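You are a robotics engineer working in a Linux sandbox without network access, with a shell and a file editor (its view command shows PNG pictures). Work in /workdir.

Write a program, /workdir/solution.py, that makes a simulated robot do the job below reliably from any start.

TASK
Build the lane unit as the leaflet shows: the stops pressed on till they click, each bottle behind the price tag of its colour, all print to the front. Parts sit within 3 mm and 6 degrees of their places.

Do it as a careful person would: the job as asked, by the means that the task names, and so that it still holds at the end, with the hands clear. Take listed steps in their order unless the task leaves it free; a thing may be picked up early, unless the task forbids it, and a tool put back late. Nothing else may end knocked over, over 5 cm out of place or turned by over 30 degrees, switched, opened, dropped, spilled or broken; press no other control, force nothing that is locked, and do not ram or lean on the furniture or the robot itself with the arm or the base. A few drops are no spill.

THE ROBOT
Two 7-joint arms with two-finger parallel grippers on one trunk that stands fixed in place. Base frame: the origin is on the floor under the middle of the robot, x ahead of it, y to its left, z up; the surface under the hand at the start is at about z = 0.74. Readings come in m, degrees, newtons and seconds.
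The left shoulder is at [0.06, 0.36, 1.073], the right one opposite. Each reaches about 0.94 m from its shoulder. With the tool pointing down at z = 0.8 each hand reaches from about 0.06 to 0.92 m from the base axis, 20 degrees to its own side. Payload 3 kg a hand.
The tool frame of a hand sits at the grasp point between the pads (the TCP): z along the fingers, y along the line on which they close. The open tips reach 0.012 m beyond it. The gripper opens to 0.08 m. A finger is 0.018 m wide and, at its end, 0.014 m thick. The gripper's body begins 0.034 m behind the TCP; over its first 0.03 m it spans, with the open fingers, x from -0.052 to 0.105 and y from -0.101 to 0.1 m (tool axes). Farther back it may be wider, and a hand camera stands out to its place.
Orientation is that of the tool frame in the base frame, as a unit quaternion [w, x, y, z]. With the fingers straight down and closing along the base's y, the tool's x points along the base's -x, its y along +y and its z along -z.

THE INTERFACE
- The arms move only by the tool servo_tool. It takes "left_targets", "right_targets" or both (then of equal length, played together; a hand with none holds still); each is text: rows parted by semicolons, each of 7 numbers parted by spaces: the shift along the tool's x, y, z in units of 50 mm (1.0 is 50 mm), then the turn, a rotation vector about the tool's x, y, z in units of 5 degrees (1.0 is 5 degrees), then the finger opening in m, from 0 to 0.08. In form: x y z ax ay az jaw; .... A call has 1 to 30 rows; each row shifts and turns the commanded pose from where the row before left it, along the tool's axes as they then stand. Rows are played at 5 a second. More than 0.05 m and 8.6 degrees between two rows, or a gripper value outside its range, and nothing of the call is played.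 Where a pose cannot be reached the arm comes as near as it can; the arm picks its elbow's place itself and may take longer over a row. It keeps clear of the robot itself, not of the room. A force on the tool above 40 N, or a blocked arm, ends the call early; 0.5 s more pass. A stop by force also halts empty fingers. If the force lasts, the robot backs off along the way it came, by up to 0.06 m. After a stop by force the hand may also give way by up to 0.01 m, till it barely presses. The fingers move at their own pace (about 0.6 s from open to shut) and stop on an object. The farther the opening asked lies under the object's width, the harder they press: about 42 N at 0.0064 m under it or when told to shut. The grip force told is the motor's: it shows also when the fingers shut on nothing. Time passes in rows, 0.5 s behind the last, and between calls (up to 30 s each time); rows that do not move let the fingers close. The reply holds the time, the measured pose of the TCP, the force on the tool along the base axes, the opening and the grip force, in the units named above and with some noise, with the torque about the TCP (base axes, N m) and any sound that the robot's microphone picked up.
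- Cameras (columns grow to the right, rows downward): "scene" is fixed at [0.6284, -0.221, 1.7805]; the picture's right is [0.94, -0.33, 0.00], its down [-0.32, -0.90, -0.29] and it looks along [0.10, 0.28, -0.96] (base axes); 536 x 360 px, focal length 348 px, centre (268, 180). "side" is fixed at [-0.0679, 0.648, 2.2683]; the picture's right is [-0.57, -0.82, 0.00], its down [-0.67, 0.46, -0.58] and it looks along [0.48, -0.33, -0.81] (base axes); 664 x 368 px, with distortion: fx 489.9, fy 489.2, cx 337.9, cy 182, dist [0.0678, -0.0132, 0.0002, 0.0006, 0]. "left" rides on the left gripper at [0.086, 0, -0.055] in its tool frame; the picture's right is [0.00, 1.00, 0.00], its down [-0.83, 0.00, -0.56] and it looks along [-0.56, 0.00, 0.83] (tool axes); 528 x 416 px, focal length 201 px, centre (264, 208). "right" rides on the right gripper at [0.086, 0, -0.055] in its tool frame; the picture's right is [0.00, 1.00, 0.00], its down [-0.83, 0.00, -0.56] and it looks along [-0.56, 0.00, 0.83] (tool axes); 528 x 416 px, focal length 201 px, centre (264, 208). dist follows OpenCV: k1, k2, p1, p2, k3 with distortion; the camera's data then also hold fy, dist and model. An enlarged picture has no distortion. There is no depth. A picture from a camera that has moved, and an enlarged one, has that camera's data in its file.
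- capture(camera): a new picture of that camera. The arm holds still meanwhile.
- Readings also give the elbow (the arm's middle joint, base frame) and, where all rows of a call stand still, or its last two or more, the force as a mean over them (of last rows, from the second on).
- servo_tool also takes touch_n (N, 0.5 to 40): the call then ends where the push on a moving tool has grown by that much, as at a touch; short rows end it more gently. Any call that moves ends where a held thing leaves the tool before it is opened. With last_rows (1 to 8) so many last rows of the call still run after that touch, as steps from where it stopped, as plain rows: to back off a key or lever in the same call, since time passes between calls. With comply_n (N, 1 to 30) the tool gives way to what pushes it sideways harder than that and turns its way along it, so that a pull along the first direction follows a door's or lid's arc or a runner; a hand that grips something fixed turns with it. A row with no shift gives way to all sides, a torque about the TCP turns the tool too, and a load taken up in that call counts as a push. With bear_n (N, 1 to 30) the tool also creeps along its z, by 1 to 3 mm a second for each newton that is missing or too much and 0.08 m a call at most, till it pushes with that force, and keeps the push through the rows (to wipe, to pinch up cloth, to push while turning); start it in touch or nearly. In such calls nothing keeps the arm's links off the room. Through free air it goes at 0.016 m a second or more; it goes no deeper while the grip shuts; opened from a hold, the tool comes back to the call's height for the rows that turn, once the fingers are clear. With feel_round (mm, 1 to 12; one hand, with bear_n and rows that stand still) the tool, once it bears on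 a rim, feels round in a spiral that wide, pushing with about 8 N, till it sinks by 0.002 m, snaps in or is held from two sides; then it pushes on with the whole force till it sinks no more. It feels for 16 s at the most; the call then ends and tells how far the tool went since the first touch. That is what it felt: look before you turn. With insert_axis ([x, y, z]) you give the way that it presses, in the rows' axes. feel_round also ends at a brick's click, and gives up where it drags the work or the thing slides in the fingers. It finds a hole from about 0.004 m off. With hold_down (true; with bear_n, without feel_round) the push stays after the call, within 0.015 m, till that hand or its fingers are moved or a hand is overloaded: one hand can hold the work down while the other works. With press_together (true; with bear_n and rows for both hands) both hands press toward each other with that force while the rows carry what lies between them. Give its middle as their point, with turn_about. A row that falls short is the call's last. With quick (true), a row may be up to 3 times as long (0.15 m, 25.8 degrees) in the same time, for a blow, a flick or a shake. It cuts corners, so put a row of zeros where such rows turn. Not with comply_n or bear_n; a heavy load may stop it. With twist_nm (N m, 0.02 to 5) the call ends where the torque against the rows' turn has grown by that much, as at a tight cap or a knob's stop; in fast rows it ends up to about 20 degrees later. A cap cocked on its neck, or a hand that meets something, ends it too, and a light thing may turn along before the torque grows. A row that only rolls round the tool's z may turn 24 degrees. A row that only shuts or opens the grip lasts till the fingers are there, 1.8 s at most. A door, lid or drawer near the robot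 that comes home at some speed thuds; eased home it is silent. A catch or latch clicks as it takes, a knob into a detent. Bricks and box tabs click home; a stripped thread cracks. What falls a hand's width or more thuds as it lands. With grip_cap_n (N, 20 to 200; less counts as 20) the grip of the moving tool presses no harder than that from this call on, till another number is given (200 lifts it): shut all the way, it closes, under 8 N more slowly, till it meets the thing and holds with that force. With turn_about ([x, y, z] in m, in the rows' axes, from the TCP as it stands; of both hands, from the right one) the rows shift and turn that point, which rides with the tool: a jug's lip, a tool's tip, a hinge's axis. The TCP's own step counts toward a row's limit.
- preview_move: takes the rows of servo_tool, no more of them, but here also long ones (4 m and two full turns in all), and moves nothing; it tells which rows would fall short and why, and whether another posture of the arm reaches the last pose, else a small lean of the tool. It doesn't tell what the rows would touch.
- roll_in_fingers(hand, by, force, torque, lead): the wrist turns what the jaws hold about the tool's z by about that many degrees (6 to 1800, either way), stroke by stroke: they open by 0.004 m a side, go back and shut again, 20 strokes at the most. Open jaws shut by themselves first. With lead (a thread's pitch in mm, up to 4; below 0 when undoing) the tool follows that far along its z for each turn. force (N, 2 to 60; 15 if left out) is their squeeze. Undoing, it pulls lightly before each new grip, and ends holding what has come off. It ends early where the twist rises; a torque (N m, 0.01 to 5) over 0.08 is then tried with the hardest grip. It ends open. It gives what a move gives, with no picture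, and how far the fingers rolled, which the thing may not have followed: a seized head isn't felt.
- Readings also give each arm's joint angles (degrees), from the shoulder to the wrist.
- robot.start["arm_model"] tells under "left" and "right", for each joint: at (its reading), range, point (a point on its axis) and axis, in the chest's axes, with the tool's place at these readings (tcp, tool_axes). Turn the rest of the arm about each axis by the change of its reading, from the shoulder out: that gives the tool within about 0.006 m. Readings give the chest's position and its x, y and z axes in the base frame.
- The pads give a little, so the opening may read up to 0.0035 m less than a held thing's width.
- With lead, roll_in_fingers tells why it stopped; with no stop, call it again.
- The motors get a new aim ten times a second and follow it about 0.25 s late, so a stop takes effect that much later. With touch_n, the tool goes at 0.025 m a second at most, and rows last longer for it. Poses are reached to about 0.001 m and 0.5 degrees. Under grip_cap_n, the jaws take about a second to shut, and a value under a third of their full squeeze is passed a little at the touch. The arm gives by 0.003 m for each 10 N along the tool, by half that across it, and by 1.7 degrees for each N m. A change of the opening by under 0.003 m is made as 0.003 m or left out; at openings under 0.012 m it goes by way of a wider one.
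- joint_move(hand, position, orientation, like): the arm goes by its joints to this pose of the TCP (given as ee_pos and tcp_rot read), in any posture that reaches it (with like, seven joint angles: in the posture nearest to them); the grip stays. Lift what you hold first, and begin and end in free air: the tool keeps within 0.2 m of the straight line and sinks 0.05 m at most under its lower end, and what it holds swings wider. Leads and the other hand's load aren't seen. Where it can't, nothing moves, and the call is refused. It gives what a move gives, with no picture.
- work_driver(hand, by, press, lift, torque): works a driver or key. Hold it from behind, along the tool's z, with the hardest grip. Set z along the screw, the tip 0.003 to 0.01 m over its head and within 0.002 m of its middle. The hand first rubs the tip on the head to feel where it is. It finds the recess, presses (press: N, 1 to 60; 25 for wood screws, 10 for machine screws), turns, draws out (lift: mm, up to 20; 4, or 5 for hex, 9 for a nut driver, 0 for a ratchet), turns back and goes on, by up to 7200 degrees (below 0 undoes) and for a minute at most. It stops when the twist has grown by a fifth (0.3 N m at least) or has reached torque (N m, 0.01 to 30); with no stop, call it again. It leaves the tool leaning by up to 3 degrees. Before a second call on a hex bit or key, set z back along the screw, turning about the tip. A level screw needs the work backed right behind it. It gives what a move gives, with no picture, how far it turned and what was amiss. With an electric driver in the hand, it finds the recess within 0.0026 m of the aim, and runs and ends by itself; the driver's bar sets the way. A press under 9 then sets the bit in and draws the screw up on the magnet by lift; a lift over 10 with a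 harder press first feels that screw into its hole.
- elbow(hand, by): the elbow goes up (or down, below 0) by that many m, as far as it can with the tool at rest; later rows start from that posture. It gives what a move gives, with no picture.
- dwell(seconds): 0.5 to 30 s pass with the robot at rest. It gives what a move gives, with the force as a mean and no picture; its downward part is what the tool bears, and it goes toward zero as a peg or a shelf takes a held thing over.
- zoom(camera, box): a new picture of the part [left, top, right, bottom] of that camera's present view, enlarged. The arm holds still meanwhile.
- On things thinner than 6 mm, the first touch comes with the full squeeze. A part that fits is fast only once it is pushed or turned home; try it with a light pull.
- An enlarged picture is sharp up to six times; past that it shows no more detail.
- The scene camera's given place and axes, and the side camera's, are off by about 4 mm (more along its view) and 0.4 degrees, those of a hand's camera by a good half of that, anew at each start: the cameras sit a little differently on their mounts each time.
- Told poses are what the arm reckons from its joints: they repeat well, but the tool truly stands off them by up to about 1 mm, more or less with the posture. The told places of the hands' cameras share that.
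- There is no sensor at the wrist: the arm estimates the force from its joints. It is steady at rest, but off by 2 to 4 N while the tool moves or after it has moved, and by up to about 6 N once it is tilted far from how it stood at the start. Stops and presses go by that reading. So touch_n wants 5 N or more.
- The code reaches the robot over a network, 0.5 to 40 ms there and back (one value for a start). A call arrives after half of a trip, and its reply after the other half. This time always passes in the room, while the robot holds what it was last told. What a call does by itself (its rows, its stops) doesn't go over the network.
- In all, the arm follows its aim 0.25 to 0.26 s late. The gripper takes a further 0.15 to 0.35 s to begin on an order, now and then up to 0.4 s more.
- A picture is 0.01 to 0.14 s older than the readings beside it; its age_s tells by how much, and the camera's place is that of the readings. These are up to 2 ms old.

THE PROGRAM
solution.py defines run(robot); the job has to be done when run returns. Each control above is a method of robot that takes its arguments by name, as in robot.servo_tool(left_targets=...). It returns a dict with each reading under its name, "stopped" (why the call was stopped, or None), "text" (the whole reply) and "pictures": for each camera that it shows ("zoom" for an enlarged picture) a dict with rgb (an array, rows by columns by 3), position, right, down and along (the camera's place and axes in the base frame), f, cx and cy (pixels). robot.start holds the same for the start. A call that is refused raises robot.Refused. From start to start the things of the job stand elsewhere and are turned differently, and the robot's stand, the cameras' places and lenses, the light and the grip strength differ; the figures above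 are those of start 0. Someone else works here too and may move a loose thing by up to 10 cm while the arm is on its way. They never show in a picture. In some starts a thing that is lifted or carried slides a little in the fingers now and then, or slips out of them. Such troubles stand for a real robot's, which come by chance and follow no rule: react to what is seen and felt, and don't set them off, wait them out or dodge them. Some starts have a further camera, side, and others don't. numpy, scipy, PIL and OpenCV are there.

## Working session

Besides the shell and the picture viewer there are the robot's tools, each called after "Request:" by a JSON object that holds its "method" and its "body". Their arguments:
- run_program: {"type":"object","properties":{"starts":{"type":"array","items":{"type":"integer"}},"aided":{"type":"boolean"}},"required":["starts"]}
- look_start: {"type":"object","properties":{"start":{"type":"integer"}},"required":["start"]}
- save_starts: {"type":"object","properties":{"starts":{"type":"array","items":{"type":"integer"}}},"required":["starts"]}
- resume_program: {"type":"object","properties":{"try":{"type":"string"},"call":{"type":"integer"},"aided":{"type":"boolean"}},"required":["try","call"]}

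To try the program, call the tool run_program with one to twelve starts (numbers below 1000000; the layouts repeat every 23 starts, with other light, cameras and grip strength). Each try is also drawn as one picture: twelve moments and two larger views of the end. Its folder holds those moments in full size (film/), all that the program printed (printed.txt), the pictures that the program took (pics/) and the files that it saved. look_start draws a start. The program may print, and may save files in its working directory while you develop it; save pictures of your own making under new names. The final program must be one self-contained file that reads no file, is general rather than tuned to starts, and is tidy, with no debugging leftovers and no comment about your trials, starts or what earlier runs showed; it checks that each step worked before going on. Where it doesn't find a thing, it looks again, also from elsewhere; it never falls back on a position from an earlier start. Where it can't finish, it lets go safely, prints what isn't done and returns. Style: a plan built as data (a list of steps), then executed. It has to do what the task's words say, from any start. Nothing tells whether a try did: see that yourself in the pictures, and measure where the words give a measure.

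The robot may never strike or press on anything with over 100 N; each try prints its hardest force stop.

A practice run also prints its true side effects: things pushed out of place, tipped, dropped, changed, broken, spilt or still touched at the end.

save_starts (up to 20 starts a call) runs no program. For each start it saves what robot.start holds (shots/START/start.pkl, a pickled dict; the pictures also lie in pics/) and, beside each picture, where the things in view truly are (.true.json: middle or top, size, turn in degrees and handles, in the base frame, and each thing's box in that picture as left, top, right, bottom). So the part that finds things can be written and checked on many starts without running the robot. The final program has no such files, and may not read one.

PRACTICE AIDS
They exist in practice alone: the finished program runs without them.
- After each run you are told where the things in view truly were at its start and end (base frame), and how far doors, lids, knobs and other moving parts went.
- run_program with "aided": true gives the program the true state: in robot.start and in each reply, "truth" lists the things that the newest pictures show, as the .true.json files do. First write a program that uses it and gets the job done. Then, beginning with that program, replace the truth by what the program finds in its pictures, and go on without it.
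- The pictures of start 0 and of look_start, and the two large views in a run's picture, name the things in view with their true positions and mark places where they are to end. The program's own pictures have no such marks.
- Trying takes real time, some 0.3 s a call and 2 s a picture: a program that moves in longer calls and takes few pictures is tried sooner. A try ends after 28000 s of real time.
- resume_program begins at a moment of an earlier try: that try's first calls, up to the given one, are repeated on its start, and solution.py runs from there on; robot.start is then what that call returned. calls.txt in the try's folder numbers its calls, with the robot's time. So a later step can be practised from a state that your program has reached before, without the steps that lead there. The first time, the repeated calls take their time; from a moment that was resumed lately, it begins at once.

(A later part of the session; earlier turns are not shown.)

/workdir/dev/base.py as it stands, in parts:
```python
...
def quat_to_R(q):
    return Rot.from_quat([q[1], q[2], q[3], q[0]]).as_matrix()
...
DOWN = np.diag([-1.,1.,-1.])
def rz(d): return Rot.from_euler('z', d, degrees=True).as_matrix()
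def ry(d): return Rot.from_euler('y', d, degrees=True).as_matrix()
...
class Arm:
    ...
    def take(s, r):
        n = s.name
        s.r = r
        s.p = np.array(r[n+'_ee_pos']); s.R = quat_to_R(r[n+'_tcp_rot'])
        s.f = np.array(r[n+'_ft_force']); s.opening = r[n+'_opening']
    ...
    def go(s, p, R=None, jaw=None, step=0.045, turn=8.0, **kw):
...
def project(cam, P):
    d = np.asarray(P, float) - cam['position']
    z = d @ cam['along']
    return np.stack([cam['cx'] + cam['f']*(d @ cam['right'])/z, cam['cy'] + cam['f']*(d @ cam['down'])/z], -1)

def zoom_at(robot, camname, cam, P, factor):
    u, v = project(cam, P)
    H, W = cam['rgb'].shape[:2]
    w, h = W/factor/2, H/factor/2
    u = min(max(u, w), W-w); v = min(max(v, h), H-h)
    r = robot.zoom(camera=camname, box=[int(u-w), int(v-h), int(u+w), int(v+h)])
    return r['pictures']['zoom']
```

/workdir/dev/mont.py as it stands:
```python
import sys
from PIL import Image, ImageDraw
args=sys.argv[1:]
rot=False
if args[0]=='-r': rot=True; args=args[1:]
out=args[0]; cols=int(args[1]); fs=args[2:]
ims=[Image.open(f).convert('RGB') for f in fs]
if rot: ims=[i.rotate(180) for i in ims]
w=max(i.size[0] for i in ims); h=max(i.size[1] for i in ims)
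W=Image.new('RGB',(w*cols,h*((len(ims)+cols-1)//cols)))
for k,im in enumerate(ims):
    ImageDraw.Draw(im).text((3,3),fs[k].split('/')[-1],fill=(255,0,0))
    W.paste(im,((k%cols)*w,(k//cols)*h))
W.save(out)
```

View /tmp/m.png

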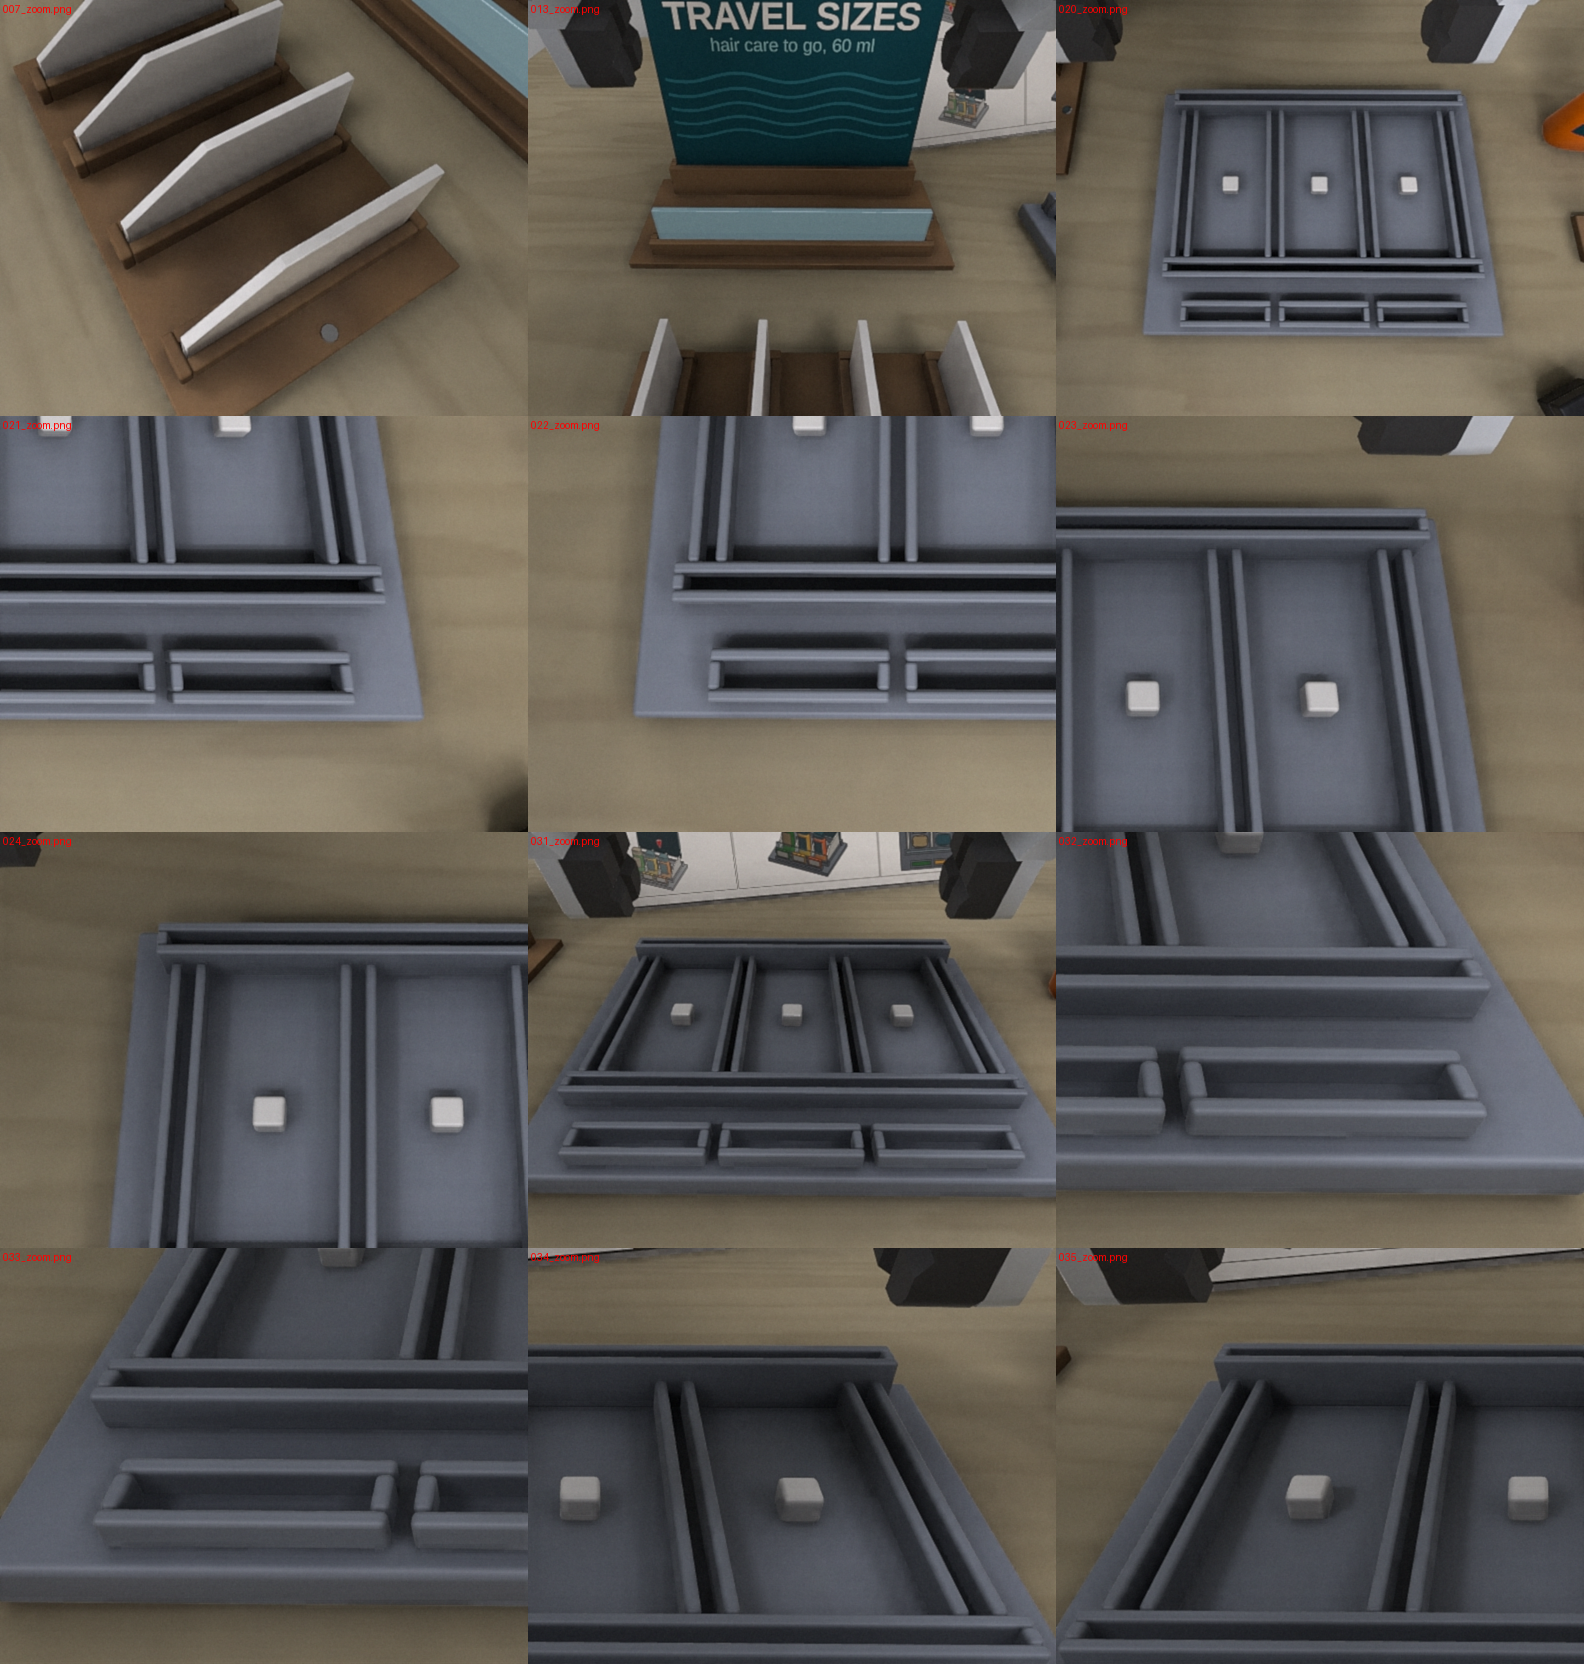

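View /tmp/m2.png

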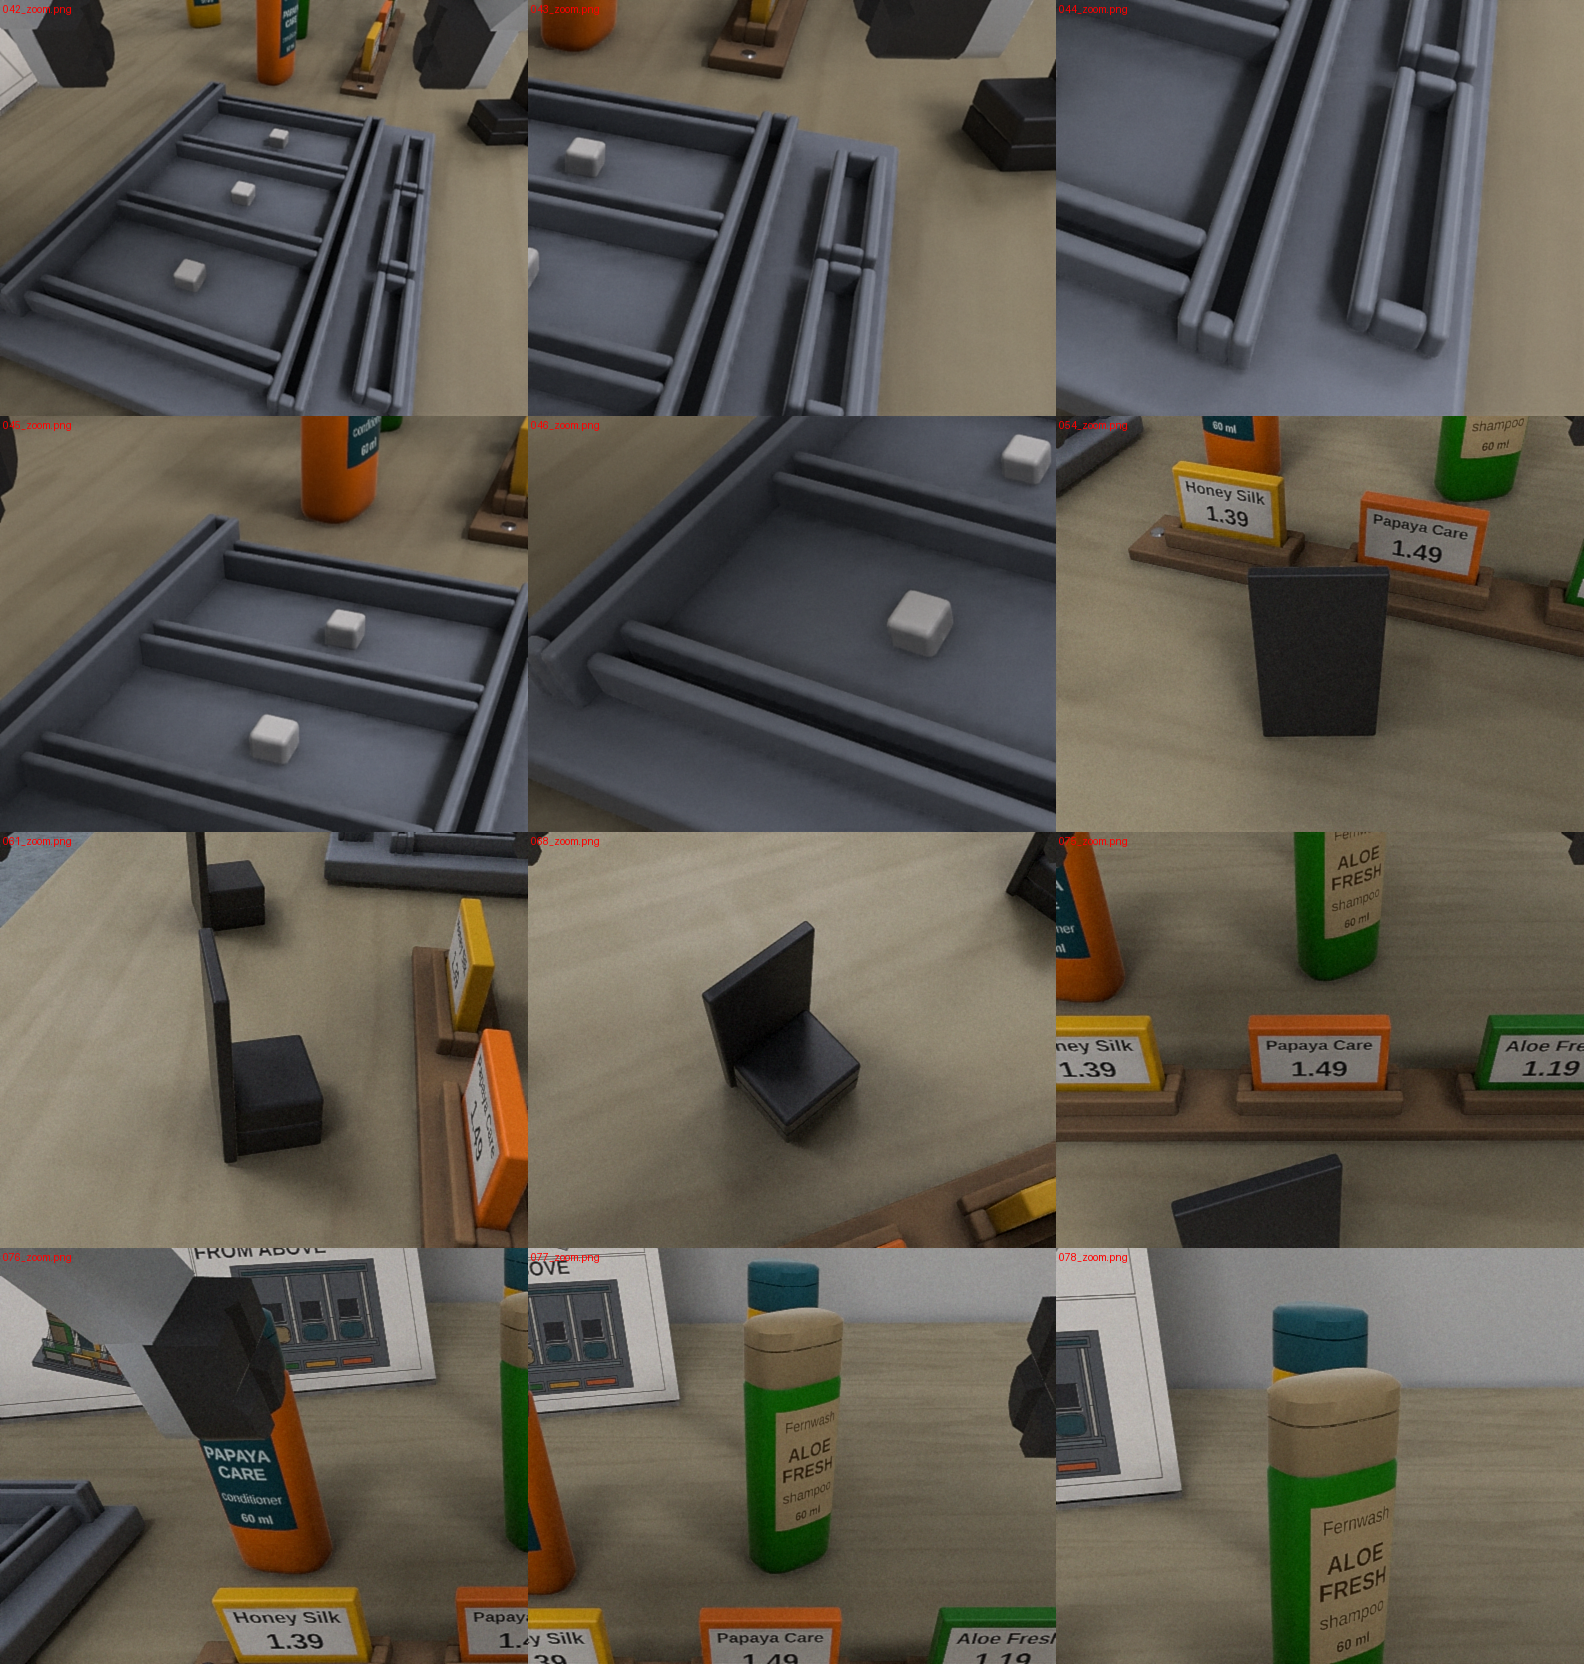

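```bash
cd /workdir; cat > dev/tools.py <<'E'
import json, numpy as np, cv2, sys, glob, pickle
sys.path.insert(0,'/workdir/dev')
from base import *
def load(path):
    path=path.replace('.png','').replace('.json','')
    c=json.load(open(path+'.json'))
    for k in('position','right','down','along'): c[k]=np.array(c[k],float)
    c['rgb']=cv2.imread(path+'.png')[...,::-1].copy()
    return c
def plane_view(cam,o,u,v,ur,vr,res,grid=0.01,gain=1.0):
    o,u,v=map(np.array,(o,u,v))
    a=np.arange(ur[0],ur[1],res*np.sign(ur[1]-ur[0])); b=np.arange(vr[0],vr[1],res*np.sign(vr[1]-vr[0]))
    P=o+a[None,:,None]*u+b[:,None,None]*v
    uv=project(cam,P).astype(np.float32)
    im=cv2.remap(cam['rgb'],uv[...,0]-.5,uv[...,1]-.5,cv2.INTER_CUBIC)
    im=np.clip(im*gain,0,255).astype(np.uint8)
    if grid:
        ov=im.copy()
        for g in np.arange(np.ceil(min(ur)/grid),max(ur)/grid):
            x=int(round(abs(g*grid-ur[0])/res)); cv2.line(ov,(x,0),(x,im.shape[0]),(255,255,0),1); cv2.putText(im,f'{g*grid*1000:.0f}',(x+1,10),0,0.35,(255,0,0),1)
        for g in np.arange(np.ceil(min(vr)/grid),max(vr)/grid):
            y=int(round(abs(g*grid-vr[0])/res)); cv2.line(ov,(0,y),(im.shape[1],y),(255,255,0),1); cv2.putText(im,f'{g*grid*1000:.0f}',(0,y-1),0,0.35,(255,0,0),1)
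        im=cv2.addWeighted(im,0.8,ov,0.2,0)
    return im
def save(p,im): cv2.imwrite(p,np.ascontiguousarray(im[...,::-1]))
def rayof(c,uv):
    d=c['along']+c['right']*(uv[0]-c['cx'])/c['f']+c['down']*(uv[1]-c['cy'])/c['f']; return d/np.linalg.norm(d)
def tri(obs):
    A=np.zeros((3,3)); b=np.zeros(3)
    for c,uv in obs:
        d=rayof(c,uv); M=np.eye(3)-np.outer(d,d); A+=M; b+=M@c['position']
    P=np.linalg.solve(A,b)
    return P,[np.round(project(c,P)-uv,1) for c,uv in obs]
def draw_boxes(c,boxes,S=2,col=(255,0,0),gain=1.3,im=None):
    if im is None: im=np.clip(cv2.resize(c['rgb'],None,fx=S,fy=S,interpolation=cv2.INTER_CUBIC)*gain,0,255).astype(np.uint8)
    for V in boxes:
        uv=project(c,V)*S-0.5
        for i in range(8):
            for k in(1,2,4):
                if not i&k: cv2.line(im,tuple(np.round(uv[i]*16).astype(int)),tuple(np.round(uv[i|k]*16).astype(int)),col,1,cv2.LINE_AA,4)
    return im
def box(x0,x1,y0,y1,z0,z1,o=(0,0,0),R=np.eye(3)):
    return np.array([[x,y,z] for x in(x0,x1) for y in(y0,y1) for z in(z0,z1)])/1000@R.T+np.array(o)
E
cat > /tmp/a.py <<'E'
import sys; sys.path.insert(0,'dev')
from tools import *
d='runs/004_start0/pics/'
cs={n:load(d+f'{n:03d}_zoom') for n in(20,21,22,23,24,31,32,33,34,35,42,43,44,45,46)}
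def P(n,x,y,ox,oy): return (cs[n],np.array([528-(x-ox),416-(y-oy)]))
o=np.array([0.765,0.1,0.74])
def T(name,*obs):
    p,e=tri(obs); print(name,np.round((p-o)*1000,1),e)
T('studL',P(24,269,1111,0,832),P(35,1309,1486,1056,1248),P(46,921,610,528,416))
T('studM',P(24,447,1111,0,832),P(35,1528,1486,1056,1248),P(46,1027,448,528,416),P(23,1143,694,1056,416))
T('studR',P(23,1322,694,1056,416),P(34,800,1488,528,1248),P(43,585,149,528,0))
T('plate FR',P(21,423,717,0,416),P(43,897,148,528,0))
T('tagpocket L front corner',P(22,712,696,528,416),P(33,101,1516,0,1248),P(44,1434,340,1056,0))
T('tagpocket L back corner',P(22,715,654,528,416),P(33,124,1466,0,1248),P(44,1360,313,1056,0))
T('fence L front',P(22,676,596,528,416),P(33,95,1393,0,1248),P(44,1241,339,1056,0))
T('fence L back',P(22,679,569,528,416),P(33,111,1365,0,1248),P(44,1188,320,1056,0))
T('div L outer back',P(24,176,968,0,832),P(35,1231,1384,1056,1248),P(46,597,659,528,416))
T('div L inner back',P(24,201,968,0,832),P(35,1259,1384,1056,1248),P(46,629,627,528,416))
T('back R back',P(23,1423,514,1056,416),P(34,888,1349,528,1248),P(45,213,516,0,416))
T('back R front',P(23,1428,534,1056,416),P(34,895,1360,528,1248),P(45,233,519,0,416))
ims=[plane_view(cs[20],[0.765,0.1,z],[0,1,0],[1,0,0],(0.115,-0.115),(0.09,-0.09),0.00015,gain=1.3) for z in (0.762,)]
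save('/tmp/m.png',ims[0])
E
python3 /tmp/a.py
```

```text
studL [11.3 55.  24.7] [array([-0.9, -1.9]), array([0.2, 0.8]), array([ 2.5, -0.3])]
studM [11.6 -0.1 24.6] [array([-0.6, -1. ]), array([0.4, 0.6]), array([3.4, 0.5]), array([-0.6, -2. ])]
studR [ 11.8 -55.8  23.7] [array([-0.2, -2.2]), array([-0.1, -0.2]), array([2.3, 1. ])]
plate FR [ -76.7 -103.5   15.1] [array([-0.2, -1.7]), array([1.4, 0.3])]
tagpocket L front corner [-70.6  80.5  23.3] [array([ 1.5, -0.5]), array([-0.3, -1.7]), array([2. , 3.2])]
tagpocket L back corner [-59.5  80.5  23.4] [array([ 2. , -1.5]), array([-2.5, -0.1]), array([1.6, 1.7])]
fence L front [-43.7  91.9  26.3] [array([ 0.9, -1.9]), array([-2. ,  0.9]), array([1.9, 0.1])]
fence L back [-35.8  91.9  26.2] [array([ 1.5, -1.2]), array([-3.,  1.]), array([ 0.2, -0.6])]
div L outer back [60.  87.2 26.6] [array([ 0.5, -1.6]), array([-2.2,  2.2]), array([ 1. , -2.8])]
div L inner back [60.1 79.1 26.4] [array([ 0.5, -1.4]), array([-1.9,  1.8]), array([ 0.9, -2.1])]
back R back [ 71.  -92.6  31.6] [array([-1.5, -0.7]), array([ 1.3, -0.1]), array([0.5, 0.1])]
back R front [ 63.6 -92.7  31.8] [array([-0.5, -0.6]), array([ 0.5, -0.4]), array([0.6, 0.5])]
```

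```bash
cd /workdir; python3 - <<'E'
import pickle,sys,numpy as np
sys.path.insert(0,'dev')
from base import *
for i in (0,1,2,5,9,13,17,22):
    s=pickle.load(open(f'shots/{i}/start.pkl','rb'))
    o=[]
    for h in('left','right'):
        c=s['pictures'][h]; R=quat_to_R(s[h+'_tcp_rot']); p=np.array(s[h+'_ee_pos'])
        o.append((np.round(R.T@(c['position']-p),4),np.round(R.T@c['along'],3),c['f'],c['cx'],c['cy'],c['rgb'].shape[:2], 'dist' in c))
    print(i,*o[0],'|',*o[1],'|',s['pictures']['scene']['f'],'dist' in s['pictures']['scene'])
E
cat dev/base.py > solution.py; cat >> solution.py <<'E'

def run(robot):
    R = Arm(robot,'right'); L = Arm(robot,'left')
    def show(tag, r, h='left'):
        print(tag, r['time'], np.round((np.array(r[h+'_ee_pos'])-[0.68,0.1,0.9])*1000,1), r[h+'_tcp_rot'], r[h+'_ft_force'], r['stopped'] or '')
    R.go([0.55,-0.3,1.0], DOWN)
    show('go', L.go([0.68,0.1,0.9], DOWN))
    for i in range(3): show('dwell', robot.dwell(seconds=0.5))
    for i in range(3): show('zero', robot.servo_tool(left_targets='0 0 0 0 0 0 0.08'))
    for i in range(5): show('+0.2y', robot.servo_tool(left_targets='0 0.004 0 0 0 0 0.08'))
    show('dwell', robot.dwell(seconds=2))
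    for i in range(4): show('-0.5y', robot.servo_tool(left_targets='0 -0.01 0 0 0 0 0.08'))
    for i in range(2): show('-10z', robot.servo_tool(left_targets='0 0 0.2 0 0 0 0.08'))
    show('dwell', robot.dwell(seconds=1))
    show('+20z slow', robot.servo_tool(left_targets=';'.join(['0 0 -0.04 0 0 0 0.08']*10+['0 0 0 0 0 0 0.08']*3)))
    for i in range(3):
        show('+40y', robot.servo_tool(left_targets='0 0.8 0 0 0 0 0.08'))
        show('-40y', robot.servo_tool(left_targets='0 -0.8 0 0 0 0 0.08'))
    show('dwell', robot.dwell(seconds=2))
    L.take(robot.dwell(seconds=0.5))
    print(robot.preview_move(left_targets='-4 0 0 0 0 0 0.08'))
    r=robot.servo_tool(left_targets=';'.join(['-0.5 0 0 0 0 0 0.08']*8)); print(r['text']); L.take(r)
    r=robot.servo_tool(left_targets='0.5 0 0 0 0 0 0.08'); show('back',r); L.take(r)
    L.go([0.6,0.12,0.95], DOWN)
    # the right camera looks at the left hand from its side
    R.go([0.6,-0.2,0.93], rz(90)@ry(-50)@DOWN)
    robot.capture(camera='right')
    L.go([0.6,0.12,0.95], rz(90)@DOWN)
    robot.capture(camera='right')
    L.go([0.6,0.12,0.95], rz(90)@DOWN, jaw=0.0)
    robot.dwell(seconds=1)
    robot.capture(camera='right'); robot.capture(camera='left')
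E
```

```text
0 [ 0.0861  0.0003 -0.0557] [-0.562  0.002  0.827] 201.2 264.0 208.0 (416, 528) False | [ 0.086   0.0003 -0.0545] [-0.562  0.001  0.827] 201.2 264.0 208.0 (416, 528) False | 347.9 False
1 [ 0.0862  0.     -0.0557] [-0.562  0.     0.827] 201.2 264.0 208.0 (416, 528) False | [ 0.086   0.     -0.0542] [-0.562  0.     0.827] 201.2 264.0 208.0 (416, 528) False | 494.5 False
2 [ 0.0859  0.0002 -0.0554] [-0.564 -0.     0.826] 201.2 264.0 208.0 (416, 528) False | [ 0.086   0.0001 -0.0541] [-0.564 -0.001  0.826] 201.2 264.0 208.0 (416, 528) False | 485.0 False
5 [ 0.0862  0.0001 -0.0559] [-0.562 -0.001  0.827] 201.2 264.0 208.0 (416, 528) False | [ 0.0858  0.     -0.0543] [-0.562 -0.     0.827] 201.2 264.0 208.0 (416, 528) False | 494.5 False
9 [ 0.0861  0.0002 -0.0557] [-0.563 -0.001  0.826] 201.2 264.0 208.0 (416, 528) False | [ 0.0864  0.0004 -0.0544] [-0.563 -0.002  0.826] 201.2 264.0 208.0 (416, 528) False | 279.8 False
13 [ 0.0863  0.0002 -0.0557] [-0.563  0.     0.826] 201.2 264.0 208.0 (416, 528) False | [ 0.0864  0.0004 -0.054 ] [-0.563  0.001  0.826] 201.2 264.0 208.0 (416, 528) False | 358.8 False
17 [ 0.0865  0.0003 -0.0558] [-0.562  0.     0.827] 201.2 264.0 208.0 (416, 528) False | [ 0.0858  0.0001 -0.0542] [-0.562 -0.001  0.827] 201.2 264.0 208.0 (416, 528) False | 423.6 False
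22 [ 0.0862  0.0003 -0.0557] [-0.562 -0.     0.827] 201.2 264.0 208.0 (416, 528) False | [ 0.0861  0.     -0.0541] [-0.562 -0.     0.827] 201.2 264.0 208.0 (416, 528) False | 296.5 False
```

Request:
{"method": "run_program", "body": {"starts": [0]}}

```text
start 0: the program ran to its end; ended at 46 s after 42 calls; force stops 0; side effects: none; picture: runs/005_start0/film.png
truly, at the start (base frame, m): lane divider middle [0.665, 0.437, 0.77], turned -90.0 degrees; lane divider middle [0.665, 0.392, 0.77], turned -90.0 degrees; lane divider middle [0.665, 0.347, 0.77], turned -90.0 degrees; lane divider middle [0.665, 0.302, 0.77], turned -90.0 degrees; front fence middle [0.802, 0.38, 0.764], turned -90.0 degrees; back board middle [0.868, 0.38, 0.821], turned -90.0 degrees; price tag middle [0.745, -0.26, 0.763], turned -90.0 degrees; small shampoo bottle middle [0.838, -0.194, 0.791], turned -56.0 degrees; price tag middle [0.745, -0.11, 0.763], turned -90.0 degrees; small conditioner bottle middle [0.943, -0.192, 0.791], turned -132.0 degrees; price tag middle [0.745, -0.185, 0.763], turned -90.0 degrees; small conditioner bottle middle [0.819, -0.08, 0.791], turned -99.0 degrees; lane stop middle [0.644, -0.044, 0.77], turned -66.0 degrees; lane stop middle [0.682, -0.169, 0.77], turned -70.0 degrees; lane stop middle [0.632, -0.292, 0.77], turned -66.0 degrees; lane unit base middle [0.765, 0.1, 0.755], turned -90.0 degrees
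truly, at the end (base frame, m): lane divider middle [0.665, 0.437, 0.77], turned -90.0 degrees; lane divider middle [0.665, 0.392, 0.77], turned -90.0 degrees; lane divider middle [0.665, 0.347, 0.77], turned -90.0 degrees; lane divider middle [0.665, 0.302, 0.77], turned -90.0 degrees; front fence middle [0.802, 0.38, 0.764], turned -90.0 degrees; back board middle [0.868, 0.38, 0.821], turned -90.0 degrees; price tag middle [0.745, -0.26, 0.763], turned -90.0 degrees; small shampoo bottle middle [0.838, -0.194, 0.791], turned -56.0 degrees; price tag middle [0.745, -0.11, 0.763], turned -90.0 degrees; small conditioner bottle middle [0.943, -0.192, 0.791], turned -132.0 degrees; price tag middle [0.745, -0.185, 0.763], turned -90.0 degrees; small conditioner bottle middle [0.819, -0.08, 0.791], turned -99.0 degrees; lane stop middle [0.644, -0.044, 0.77], turned -66.0 degrees; lane stop middle [0.682, -0.169, 0.77], turned -70.0 degrees; lane stop middle [0.632, -0.292, 0.77], turned -66.0 degrees; lane unit base middle [0.765, 0.1, 0.755], turned -90.0 degrees
 -0.2] [0.0, 0.0, 1.0, -0.001] [-1.4, 0.1, 1.0] 
-10z 17.6 [ 0.1 -1.1 -9.8] [0.001, 0.0, 1.0, -0.001] [-0.7, -0.8, 0.4] 
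-10z 18.3 [ -0.7  -1.  -20.5] [0.001, 0.0, 1.0, -0.001] [-0.2, -1.2, 0.9] 
dwell 19.8 [ -0.6  -0.9 -20.4] [0.001, 0.0, 1.0, -0.001] [-0.1, -1.1, 0.6] 
+20z slow 22.9 [-0.1 -1.2 -0.6] [0.001, 0.0, 1.0, -0.001] [-1.0, -0.6, 1.1] 
+40y 23.6 [-0.5 38.9 -0.4] [0.001, 0.001, 1.0, -0.002] [-0.1, -1.4, 1.5] 
-40y 24.3 [-0.1  0.   0.1] [0.0, -0.001, 1.0, 0.001] [-0.2, 0.3, -0.7] 
+40y 25.1 [-0.9 38.8 -0.8] [0.001, 0.001, 1.0, -0.002] [-0.6, -1.4, 2.3] 
-40y 25.8 [ 0.2 -0.4  0. ] [0.0, -0.001, 1.0, 0.001] [-0.5, -1.5, 0.8] 
+40y 27.2 [ 0.1 38.7  0. ] [0.0, 0.0, 1.0, -0.001] [-0.8, -1.4, 0.4] 
-40y 28.7 [-0.7  0.5 -0.5] [0.0, 0.0, 1.0, -0.001] [0.4, -0.1, 0.9] 
dwell 31.2 [-0.6  0.5 -0.4] [0.001, 0.0, 1.0, -0.001] [0.4, 0.0, 1.0] 
{'stopped': None, 'text': 'left hand would fall short: row 1 (row 1: the arm is stretched; short by 0.056 m and 0.0 degrees; no clear posture reaches the last pose from here)', 'left hand would fall short': 'row 1 (row 1: the arm is stretched; short by 0.056 m and 0.0 degrees; no clear posture reaches the last pose from here)', 'pictures': {}}
time: 34.2
left_ee_pos: [0.8233, 0.1008, 0.9]
left_tcp_rot: [-0.001, 0.001, 1.0, -0.001]
left_ft_force: [-0.8, -0.1, -0.5]
left_wrist_torque: [0.16, -0.05, -0.12]
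left_opening: 0.08
left_grip_force: 0.0
left_joint angles: [17.0, 71.4, 5.8, 29.3, -5.5, 79.6, 19.8]
left_elbow: [0.3691, 0.2569, 1.096]
left hand out of reach, approached as far as the arm can: row 6 (row 6: the arm is stretched; short by 0.007 m and 0.0 degrees)
right_ee_pos: [0.5501, -0.2999, 1.0]
right_tcp_rot: [0.0, 0.001, 1.0, 0.0]
right_ft_force: [0.5, -1.6, 0.4]
right_wrist_torque: [0.25, -0.17, -0.24]
right_opening: 0.08
right_grip_force: 0.2
right_joint angles: [6.5, -4.0, 0.5, 134.6, 0.0, 49.5, 7.0]
right_elbow: [0.1199, -0.3521, 1.3941]
left joints allow a turn about the tool's z of: [230.0, -100.0]
chest position: [0.0003, -0.0, 1.073]
chest axes: [[1.0, 0.0, -0.0001], [0.0, 1.0, 0.0], [0.0001, 0.0, 1.0]]
back 36.0 [117.9  -1.6  -0.2] [0.001, 0.0, 1.0, -0.001] [-0.7, 0.5, 0.2] 
left go [0.6  0.12 0.95] -> [0.5997 0.1211 0.95  ] f [-2.  -1.2 -0.3] op 0.08 None
right go [ 0.6  -0.2   0.93] -> [ 0.6001 -0.1987  0.9303] f [ 0.4 -0.8  0.4] op 0.08 None
left go [0.6  0.12 0.95] -> [0.6011 0.1195 0.9502] f [-1.2 -1.4  0.9] op 0.08 None
left go [0.6  0.12 0.95] -> [0.5997 0.1194 0.9501] f [-1.9  0.6  0.1] op 0.0 None
```

```bash
cd /workdir; head -20 runs/005_start0/printed.txt; python3 dev/mont.py -r /tmp/m.png 2 $(ls runs/005_start0/pics/*.png | grep -v 000_)
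```

```text
right go [ 0.55 -0.3   1.  ] -> [ 0.5496 -0.3004  1.0001] f [ 0.5 -0.4  1.6] op 0.08 None
left go [0.68 0.1  0.9 ] -> [0.6797 0.0998 0.9003] f [-0.9 -1.2  0.5] op 0.08 None
go 2.8 [-0.3 -0.2  0.3] [0.0, 0.0, 1.0, 0.001] [-0.9, -1.2, 0.5] 
dwell 3.8 [-0.7 -0.3  0. ] [0.001, 0.0, 1.0, -0.001] [-0.5, -0.2, 0.6] 
dwell 4.8 [-0.6 -0.2  0.1] [0.001, 0.0, 1.0, -0.001] [-0.5, -0.3, 0.6] 
dwell 5.8 [-0.6 -0.2  0.1] [0.001, 0.0, 1.0, -0.001] [-0.4, -0.3, 0.7] 
zero 6.5 [-0.6 -0.2  0.1] [0.001, 0.0, 1.0, -0.001] [-0.4, -0.3, 0.5] 
zero 7.3 [-0.6 -0.2  0.1] [0.001, 0.0, 1.0, -0.001] [-0.5, -0.3, 0.6] 
zero 8.0 [-0.6 -0.2  0.1] [0.001, 0.0, 1.0, -0.001] [-0.5, -0.3, 0.7] 
+0.2y 8.7 [-0.6 -0.2  0.1] [0.001, 0.0, 1.0, -0.001] [-0.4, -0.3, 0.6] 
+0.2y 9.4 [-0.4  1.1 -0.3] [0.001, 0.0, 1.0, -0.001] [-0.2, -0.1, 0.4] 
+0.2y 10.1 [-0.4  1.  -0.2] [0.001, 0.0, 1.0, -0.001] [-0.2, -0.2, 0.3] 
+0.2y 10.8 [-0.4  1.  -0.3] [0.001, 0.0, 1.0, -0.001] [-0.1, -0.1, 0.3] 
+0.2y 11.5 [-0.4  1.  -0.2] [0.001, 0.0, 1.0, -0.001] [-0.2, -0.1, 0.3] 
dwell 14.0 [-0.4  1.  -0.3] [0.001, 0.0, 1.0, -0.001] [-0.1, -0.1, 0.2] 
-0.5y 14.7 [-0.4  1.  -0.3] [0.001, 0.0, 1.0, -0.001] [-0.2, -0.2, 0.3] 
-0.5y 15.5 [-0.4  1.  -0.3] [0.001, 0.0, 1.0, -0.001] [-0.1, -0.2, 0.2] 
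-0.5y 16.2 [-0.8 -0.1 -0.3] [0.001, 0.0, 1.0, -0.001] [-0.1, -0.3, 0.7] 
-0.5y 16.9 [-0.3 -1.4 -0.2] [0.0, 0.0, 1.0, -0.001] [-1.4, 0.1, 1.0] 
-10z 17.6 [ 0.1 -1.1 -9.8] [0.001, 0.0, 1.0, -0.001] [-0.7, -0.8, 0.4] 
```

View /tmp/m.png

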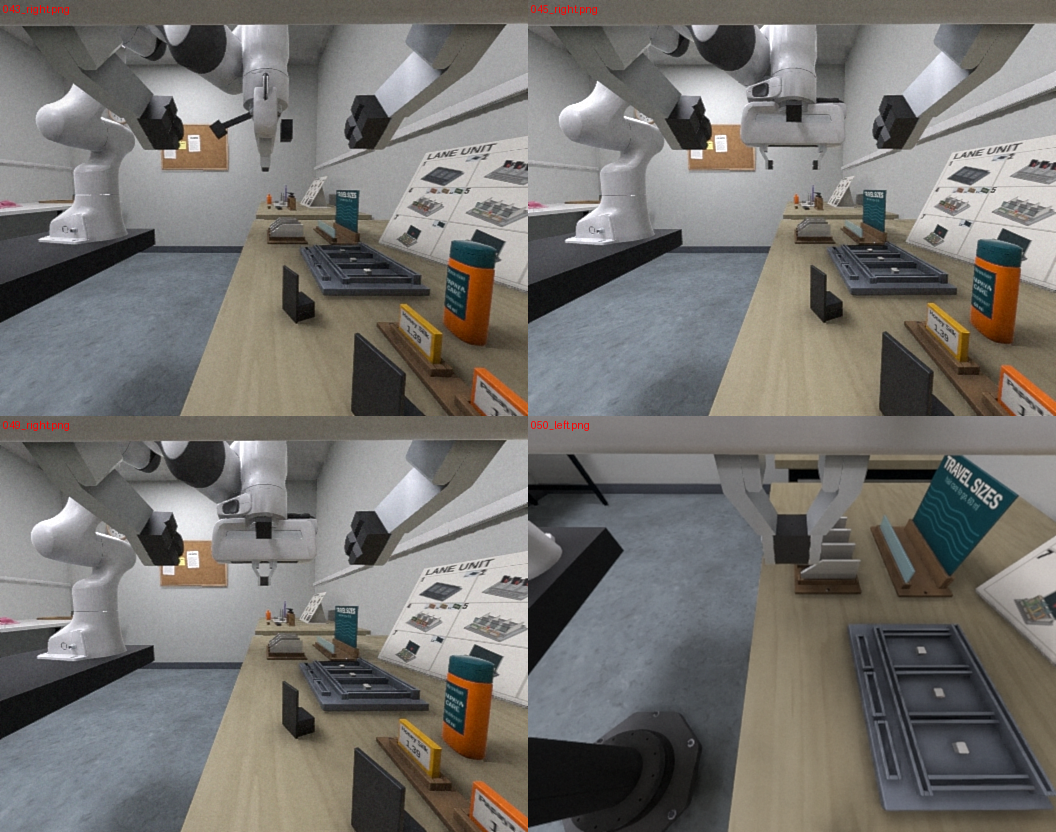

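```bash
cd /workdir; cat dev/base.py > solution.py; cat >> solution.py <<'E'

def run(robot):
    R = Arm(robot,'right'); L = Arm(robot,'left')
    import sys, io, contextlib
    log=open('log.txt','w')
    with contextlib.redirect_stdout(log):
        L.go([0.6,0.15,1.0], DOWN)
        R.go([0.6,-0.25,1.0], rz(90)@ry(-56)@DOWN)
        keep=[]
        for Q,jaw in ((DOWN,0.08),(rz(90)@DOWN,0.08),(rz(90)@DOWN,0.02)):
            L.go([0.6,0.15,1.0], Q, jaw=jaw); r=robot.dwell(seconds=1); L.take(r)
            cam=robot.capture(camera='right')['pictures']['right']
            keep.append((L.p,L.R))
            zoom_at(robot,'right',cam,[0.6,0.15,1.07],3.5)
            zoom_at(robot,'right',cam,[0.6,0.15,1.03],6)
        pickle.dump(keep,open('poses.pkl','wb'))
        R.go([0.55,-0.3,1.0], DOWN)
        L.go([0.75,0.15,0.85], DOWN)
        def show(tag, r, h='left'):
            print(tag, r['time'], np.round((np.array(r[h+'_ee_pos'])-[0.75,0.15,0.85])*1000,1), r[h+'_tcp_rot'], r[h+'_ft_force'], r['stopped'] or '')
        for ax,name in ((1,'y'),(0,'-x'),(2,'-z')):
            c=0
            for sgn in (1,-1):
                for i in range(12):
                    d=[0,0,0]; d[ax]=sgn*0.005; c+=sgn*0.25
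                    show(f'{name} {c:.2f}', robot.servo_tool(left_targets=f'{d[0]} {d[1]} {d[2]} 0 0 0 0.02'))
        for k in range(2):
            for i in range(8): show('down2', robot.servo_tool(left_targets='0 0 0.04 0 0 0 0.02'))
            show('up', robot.servo_tool(left_targets='0 0 -0.32 0 0 0 0.02'))
    log.close()
E
```

```text
(no output)
```

Request:
{"method": "run_program", "body": {"starts": [0]}}

```text
start 0: the program ran to its end; ended at 84 s after 109 calls; force stops 0; side effects: none; picture: runs/006_start0/film.png
truly, at the start (base frame, m): lane divider middle [0.665, 0.437, 0.77], turned -90.0 degrees; lane divider middle [0.665, 0.392, 0.77], turned -90.0 degrees; lane divider middle [0.665, 0.347, 0.77], turned -90.0 degrees; lane divider middle [0.665, 0.302, 0.77], turned -90.0 degrees; front fence middle [0.802, 0.38, 0.764], turned -90.0 degrees; back board middle [0.868, 0.38, 0.821], turned -90.0 degrees; price tag middle [0.745, -0.26, 0.763], turned -90.0 degrees; small shampoo bottle middle [0.838, -0.194, 0.791], turned -56.0 degrees; price tag middle [0.745, -0.11, 0.763], turned -90.0 degrees; small conditioner bottle middle [0.943, -0.192, 0.791], turned -132.0 degrees; price tag middle [0.745, -0.185, 0.763], turned -90.0 degrees; small conditioner bottle middle [0.819, -0.08, 0.791], turned -99.0 degrees; lane stop middle [0.644, -0.044, 0.77], turned -66.0 degrees; lane stop middle [0.682, -0.169, 0.77], turned -70.0 degrees; lane stop middle [0.632, -0.292, 0.77], turned -66.0 degrees; lane unit base middle [0.765, 0.1, 0.755], turned -90.0 degrees
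truly, at the end (base frame, m): lane divider middle [0.665, 0.437, 0.77], turned -90.0 degrees; lane divider middle [0.665, 0.392, 0.77], turned -90.0 degrees; lane divider middle [0.665, 0.347, 0.77], turned -90.0 degrees; lane divider middle [0.665, 0.302, 0.77], turned -90.0 degrees; front fence middle [0.802, 0.38, 0.764], turned -90.0 degrees; back board middle [0.868, 0.38, 0.821], turned -90.0 degrees; price tag middle [0.745, -0.26, 0.763], turned -90.0 degrees; small shampoo bottle middle [0.838, -0.194, 0.791], turned -56.0 degrees; price tag middle [0.745, -0.11, 0.763], turned -90.0 degrees; small conditioner bottle middle [0.943, -0.192, 0.791], turned -132.0 degrees; price tag middle [0.745, -0.185, 0.763], turned -90.0 degrees; small conditioner bottle middle [0.819, -0.08, 0.791], turned -99.0 degrees; lane stop middle [0.644, -0.044, 0.77], turned -66.0 degrees; lane stop middle [0.682, -0.169, 0.77], turned -70.0 degrees; lane stop middle [0.632, -0.292, 0.77], turned -66.0 degrees; lane unit base middle [0.765, 0.1, 0.755], turned -90.0 degrees
```

```bash
cd /workdir; grep -v " go " runs/006_start0/log.txt | sed -E 's/ [0-9]+\.[0-9] \[/ [/; s/\] \[.*//; s/ +/ /g' | paste -sd'|' | fold -w 220; cat > /tmp/a.py <<'E'
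import sys; sys.path.insert(0,'dev')
from tools import *
d='runs/006_start0/'
fs=sorted(glob.glob(d+'pics/*zoom.png')); poses=pickle.load(open(d+'poses.pkl','rb'))
ims=[]
p,R=poses[0]
ims.append(plane_view(load(fs[0]),p,R[:,0],R[:,2],(0.115,-0.085),(-0.16,0.02),0.00025,gain=1.2))
p,R=poses[1]
ims.append(plane_view(load(fs[2]),p,R[:,1],R[:,2],(0.115,-0.115),(-0.16,0.02),0.00025,gain=1.2))
save('/tmp/m.png',np.hstack(ims))
p,R=poses[0]
a=plane_view(load(fs[1]),p-R[:,1]*0.05,R[:,0],R[:,2],(0.04,-0.04),(-0.06,0.02),0.00015,grid=0.005,gain=1.2)
p,R=poses[2]
b=plane_view(load(fs[5]),p,R[:,1],R[:,2],(0.05,-0.05),(-0.06,0.02),0.00015,grid=0.005,gain=1.2)
save('/tmp/m2.png',np.hstack([a,b]))
E
python3 /tmp/a.py
```

```text
y 0.25 [ 0.2 -1.4 0.4|y 0.50 [ 0.2 -1.3 0.4|y 0.75 [ 0.4 -0.2 0.4|y 1.00 [ 0.4 -0.3 0.4|y 1.25 [ 0.4 -0.3 0.4|y 1.50 [ 0.4 -0.3 0.4|y 1.75 [ 0.4 -0.3 0.4|y 2.00 [0.9 0.9 0.7|y 2.25 [0.8 0.7 0.6|y 2.50 [0.8 0.8 0.6|y 2.75
 [0.8 0.8 0.6|y 3.00 [0.3 0.6 0.4|y 2.75 [-0.1 0.8 0.6|y 2.50 [-0.1 0.8 0.5|y 2.25 [-0.1 0.8 0.5|y 2.00 [-0.1 0.8 0.5|y 1.75 [0.8 0.4 0.4|y 1.50 [ 0.4 -0.7 0.3|y 1.25 [ 0.5 -0.6 0.3|y 1.00 [ 0.5 -0.6 0.2|y 0.75 [ 0.5 -0.
6 0.3|y 0.50 [ 0.5 -0.6 0.3|y 0.25 [ 0.5 -0.6 0.3|y 0.00 [ 0.4 -1.4 0.4|-x 0.25 [ 0.4 -1.3 0.5|-x 0.50 [ 0.4 -1.3 0.5|-x 0.75 [ 0.4 -1.3 0.5|-x 1.00 [ 0.4 -1.3 0.5|-x 1.25 [-0.8 -1.3 0.2|-x 1.50 [-0.8 -1.4 0.1|-x 1.75 [-
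0.8 -1.4 0.2|-x 2.00 [-1.3 -1.1 0.2|-x 2.25 [-1.4 -1.2 -0.1|-x 2.50 [-1.4 -1.2 0. |-x 2.75 [-1.4 -1.2 0. |-x 3.00 [-2.1 -0.8 0. |-x 2.75 [-2.2 -0.8 0.1|-x 2.50 [-1.4 -1.1 0.1|-x 2.25 [-1.4 -1.1 0. |-x 2.00 [-1.3 -1.1 0.1
|-x 1.75 [-1.3 -1.1 0. |-x 1.50 [-1.3 -1.1 0. |-x 1.25 [-0.8 -1.3 0.1|-x 1.00 [-0.6 -1.2 0.3|-x 0.75 [-0.7 -1.2 0.3|-x 0.50 [-0.7 -1.2 0.3|-x 0.25 [ 0.2 -1.4 0.3|-x 0.00 [ 0.2 -1.4 0.4|-z 0.25 [ 0.2 -1.4 0.4|-z 0.50 [ 0.
2 -1.4 0.4|-z 0.75 [ 0. -1.9 -0.8|-z 1.00 [ 0.1 -1.9 -0.7|-z 1.25 [ 0.1 -1.9 -0.7|-z 1.50 [ 0.1 -1.9 -0.7|-z 1.75 [ 0.1 -1.9 -0.7|-z 2.00 [ 0.2 -1.9 -1.8|-z 2.25 [ 0.2 -1.9 -1.6|-z 2.50 [ 0.2 -1.9 -1.7|-z 2.75 [ 0.2 -1.9
 -1.7|-z 3.00 [ 0.2 -1.9 -1.7|-z 2.75 [ 0.2 -1.9 -1.7|-z 2.50 [ 0.2 -1.9 -1.7|-z 2.25 [ 0.2 -1.9 -1.7|-z 2.00 [ 0.2 -1.9 -1.7|-z 1.75 [ 0.2 -1.9 -1.7|-z 1.50 [ 0.4 -1.6 -0.3|-z 1.25 [ 0.4 -1.6 -0.5|-z 1.00 [ 0.4 -1.6 -0.
5|-z 0.75 [ 0.4 -1.6 -0.5|-z 0.50 [ 0.4 -1.6 -0.5|-z 0.25 [ 0.5 -1.2 0.1|-z 0.00 [ 0.4 -1.3 -0.1|down2 [ 0.4 -1.5 -1.7|down2 [ 0.4 -1.3 -4.3|down2 [ 0.6 -1.5 -5.5|down2 [ 0.5 -1.7 -7.5|down2 [ 0.7 -1.4 -9.6|down2 [ 0.6 -
1.5 -11.3|down2 [ 0.5 -1.6 -13.5|down2 [ 0.7 -1.4 -15.6|up [ 0.1 -1.5 -0.6|down2 [ 0.4 -1.4 -1.4|down2 [ 0.4 -1.4 -3.8|down2 [ 0.5 -1.5 -6.2|down2 [ 0.4 -1.6 -7.9|down2 [ 0.5 -1.7 -10. |down2 [ 0.8 -1.6 -12.1|down2 [ 0.7
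 -1.5 -13.6|down2 [ 0.6 -1.5 -15.9|up [ 0.3 -1.5 0.4
```

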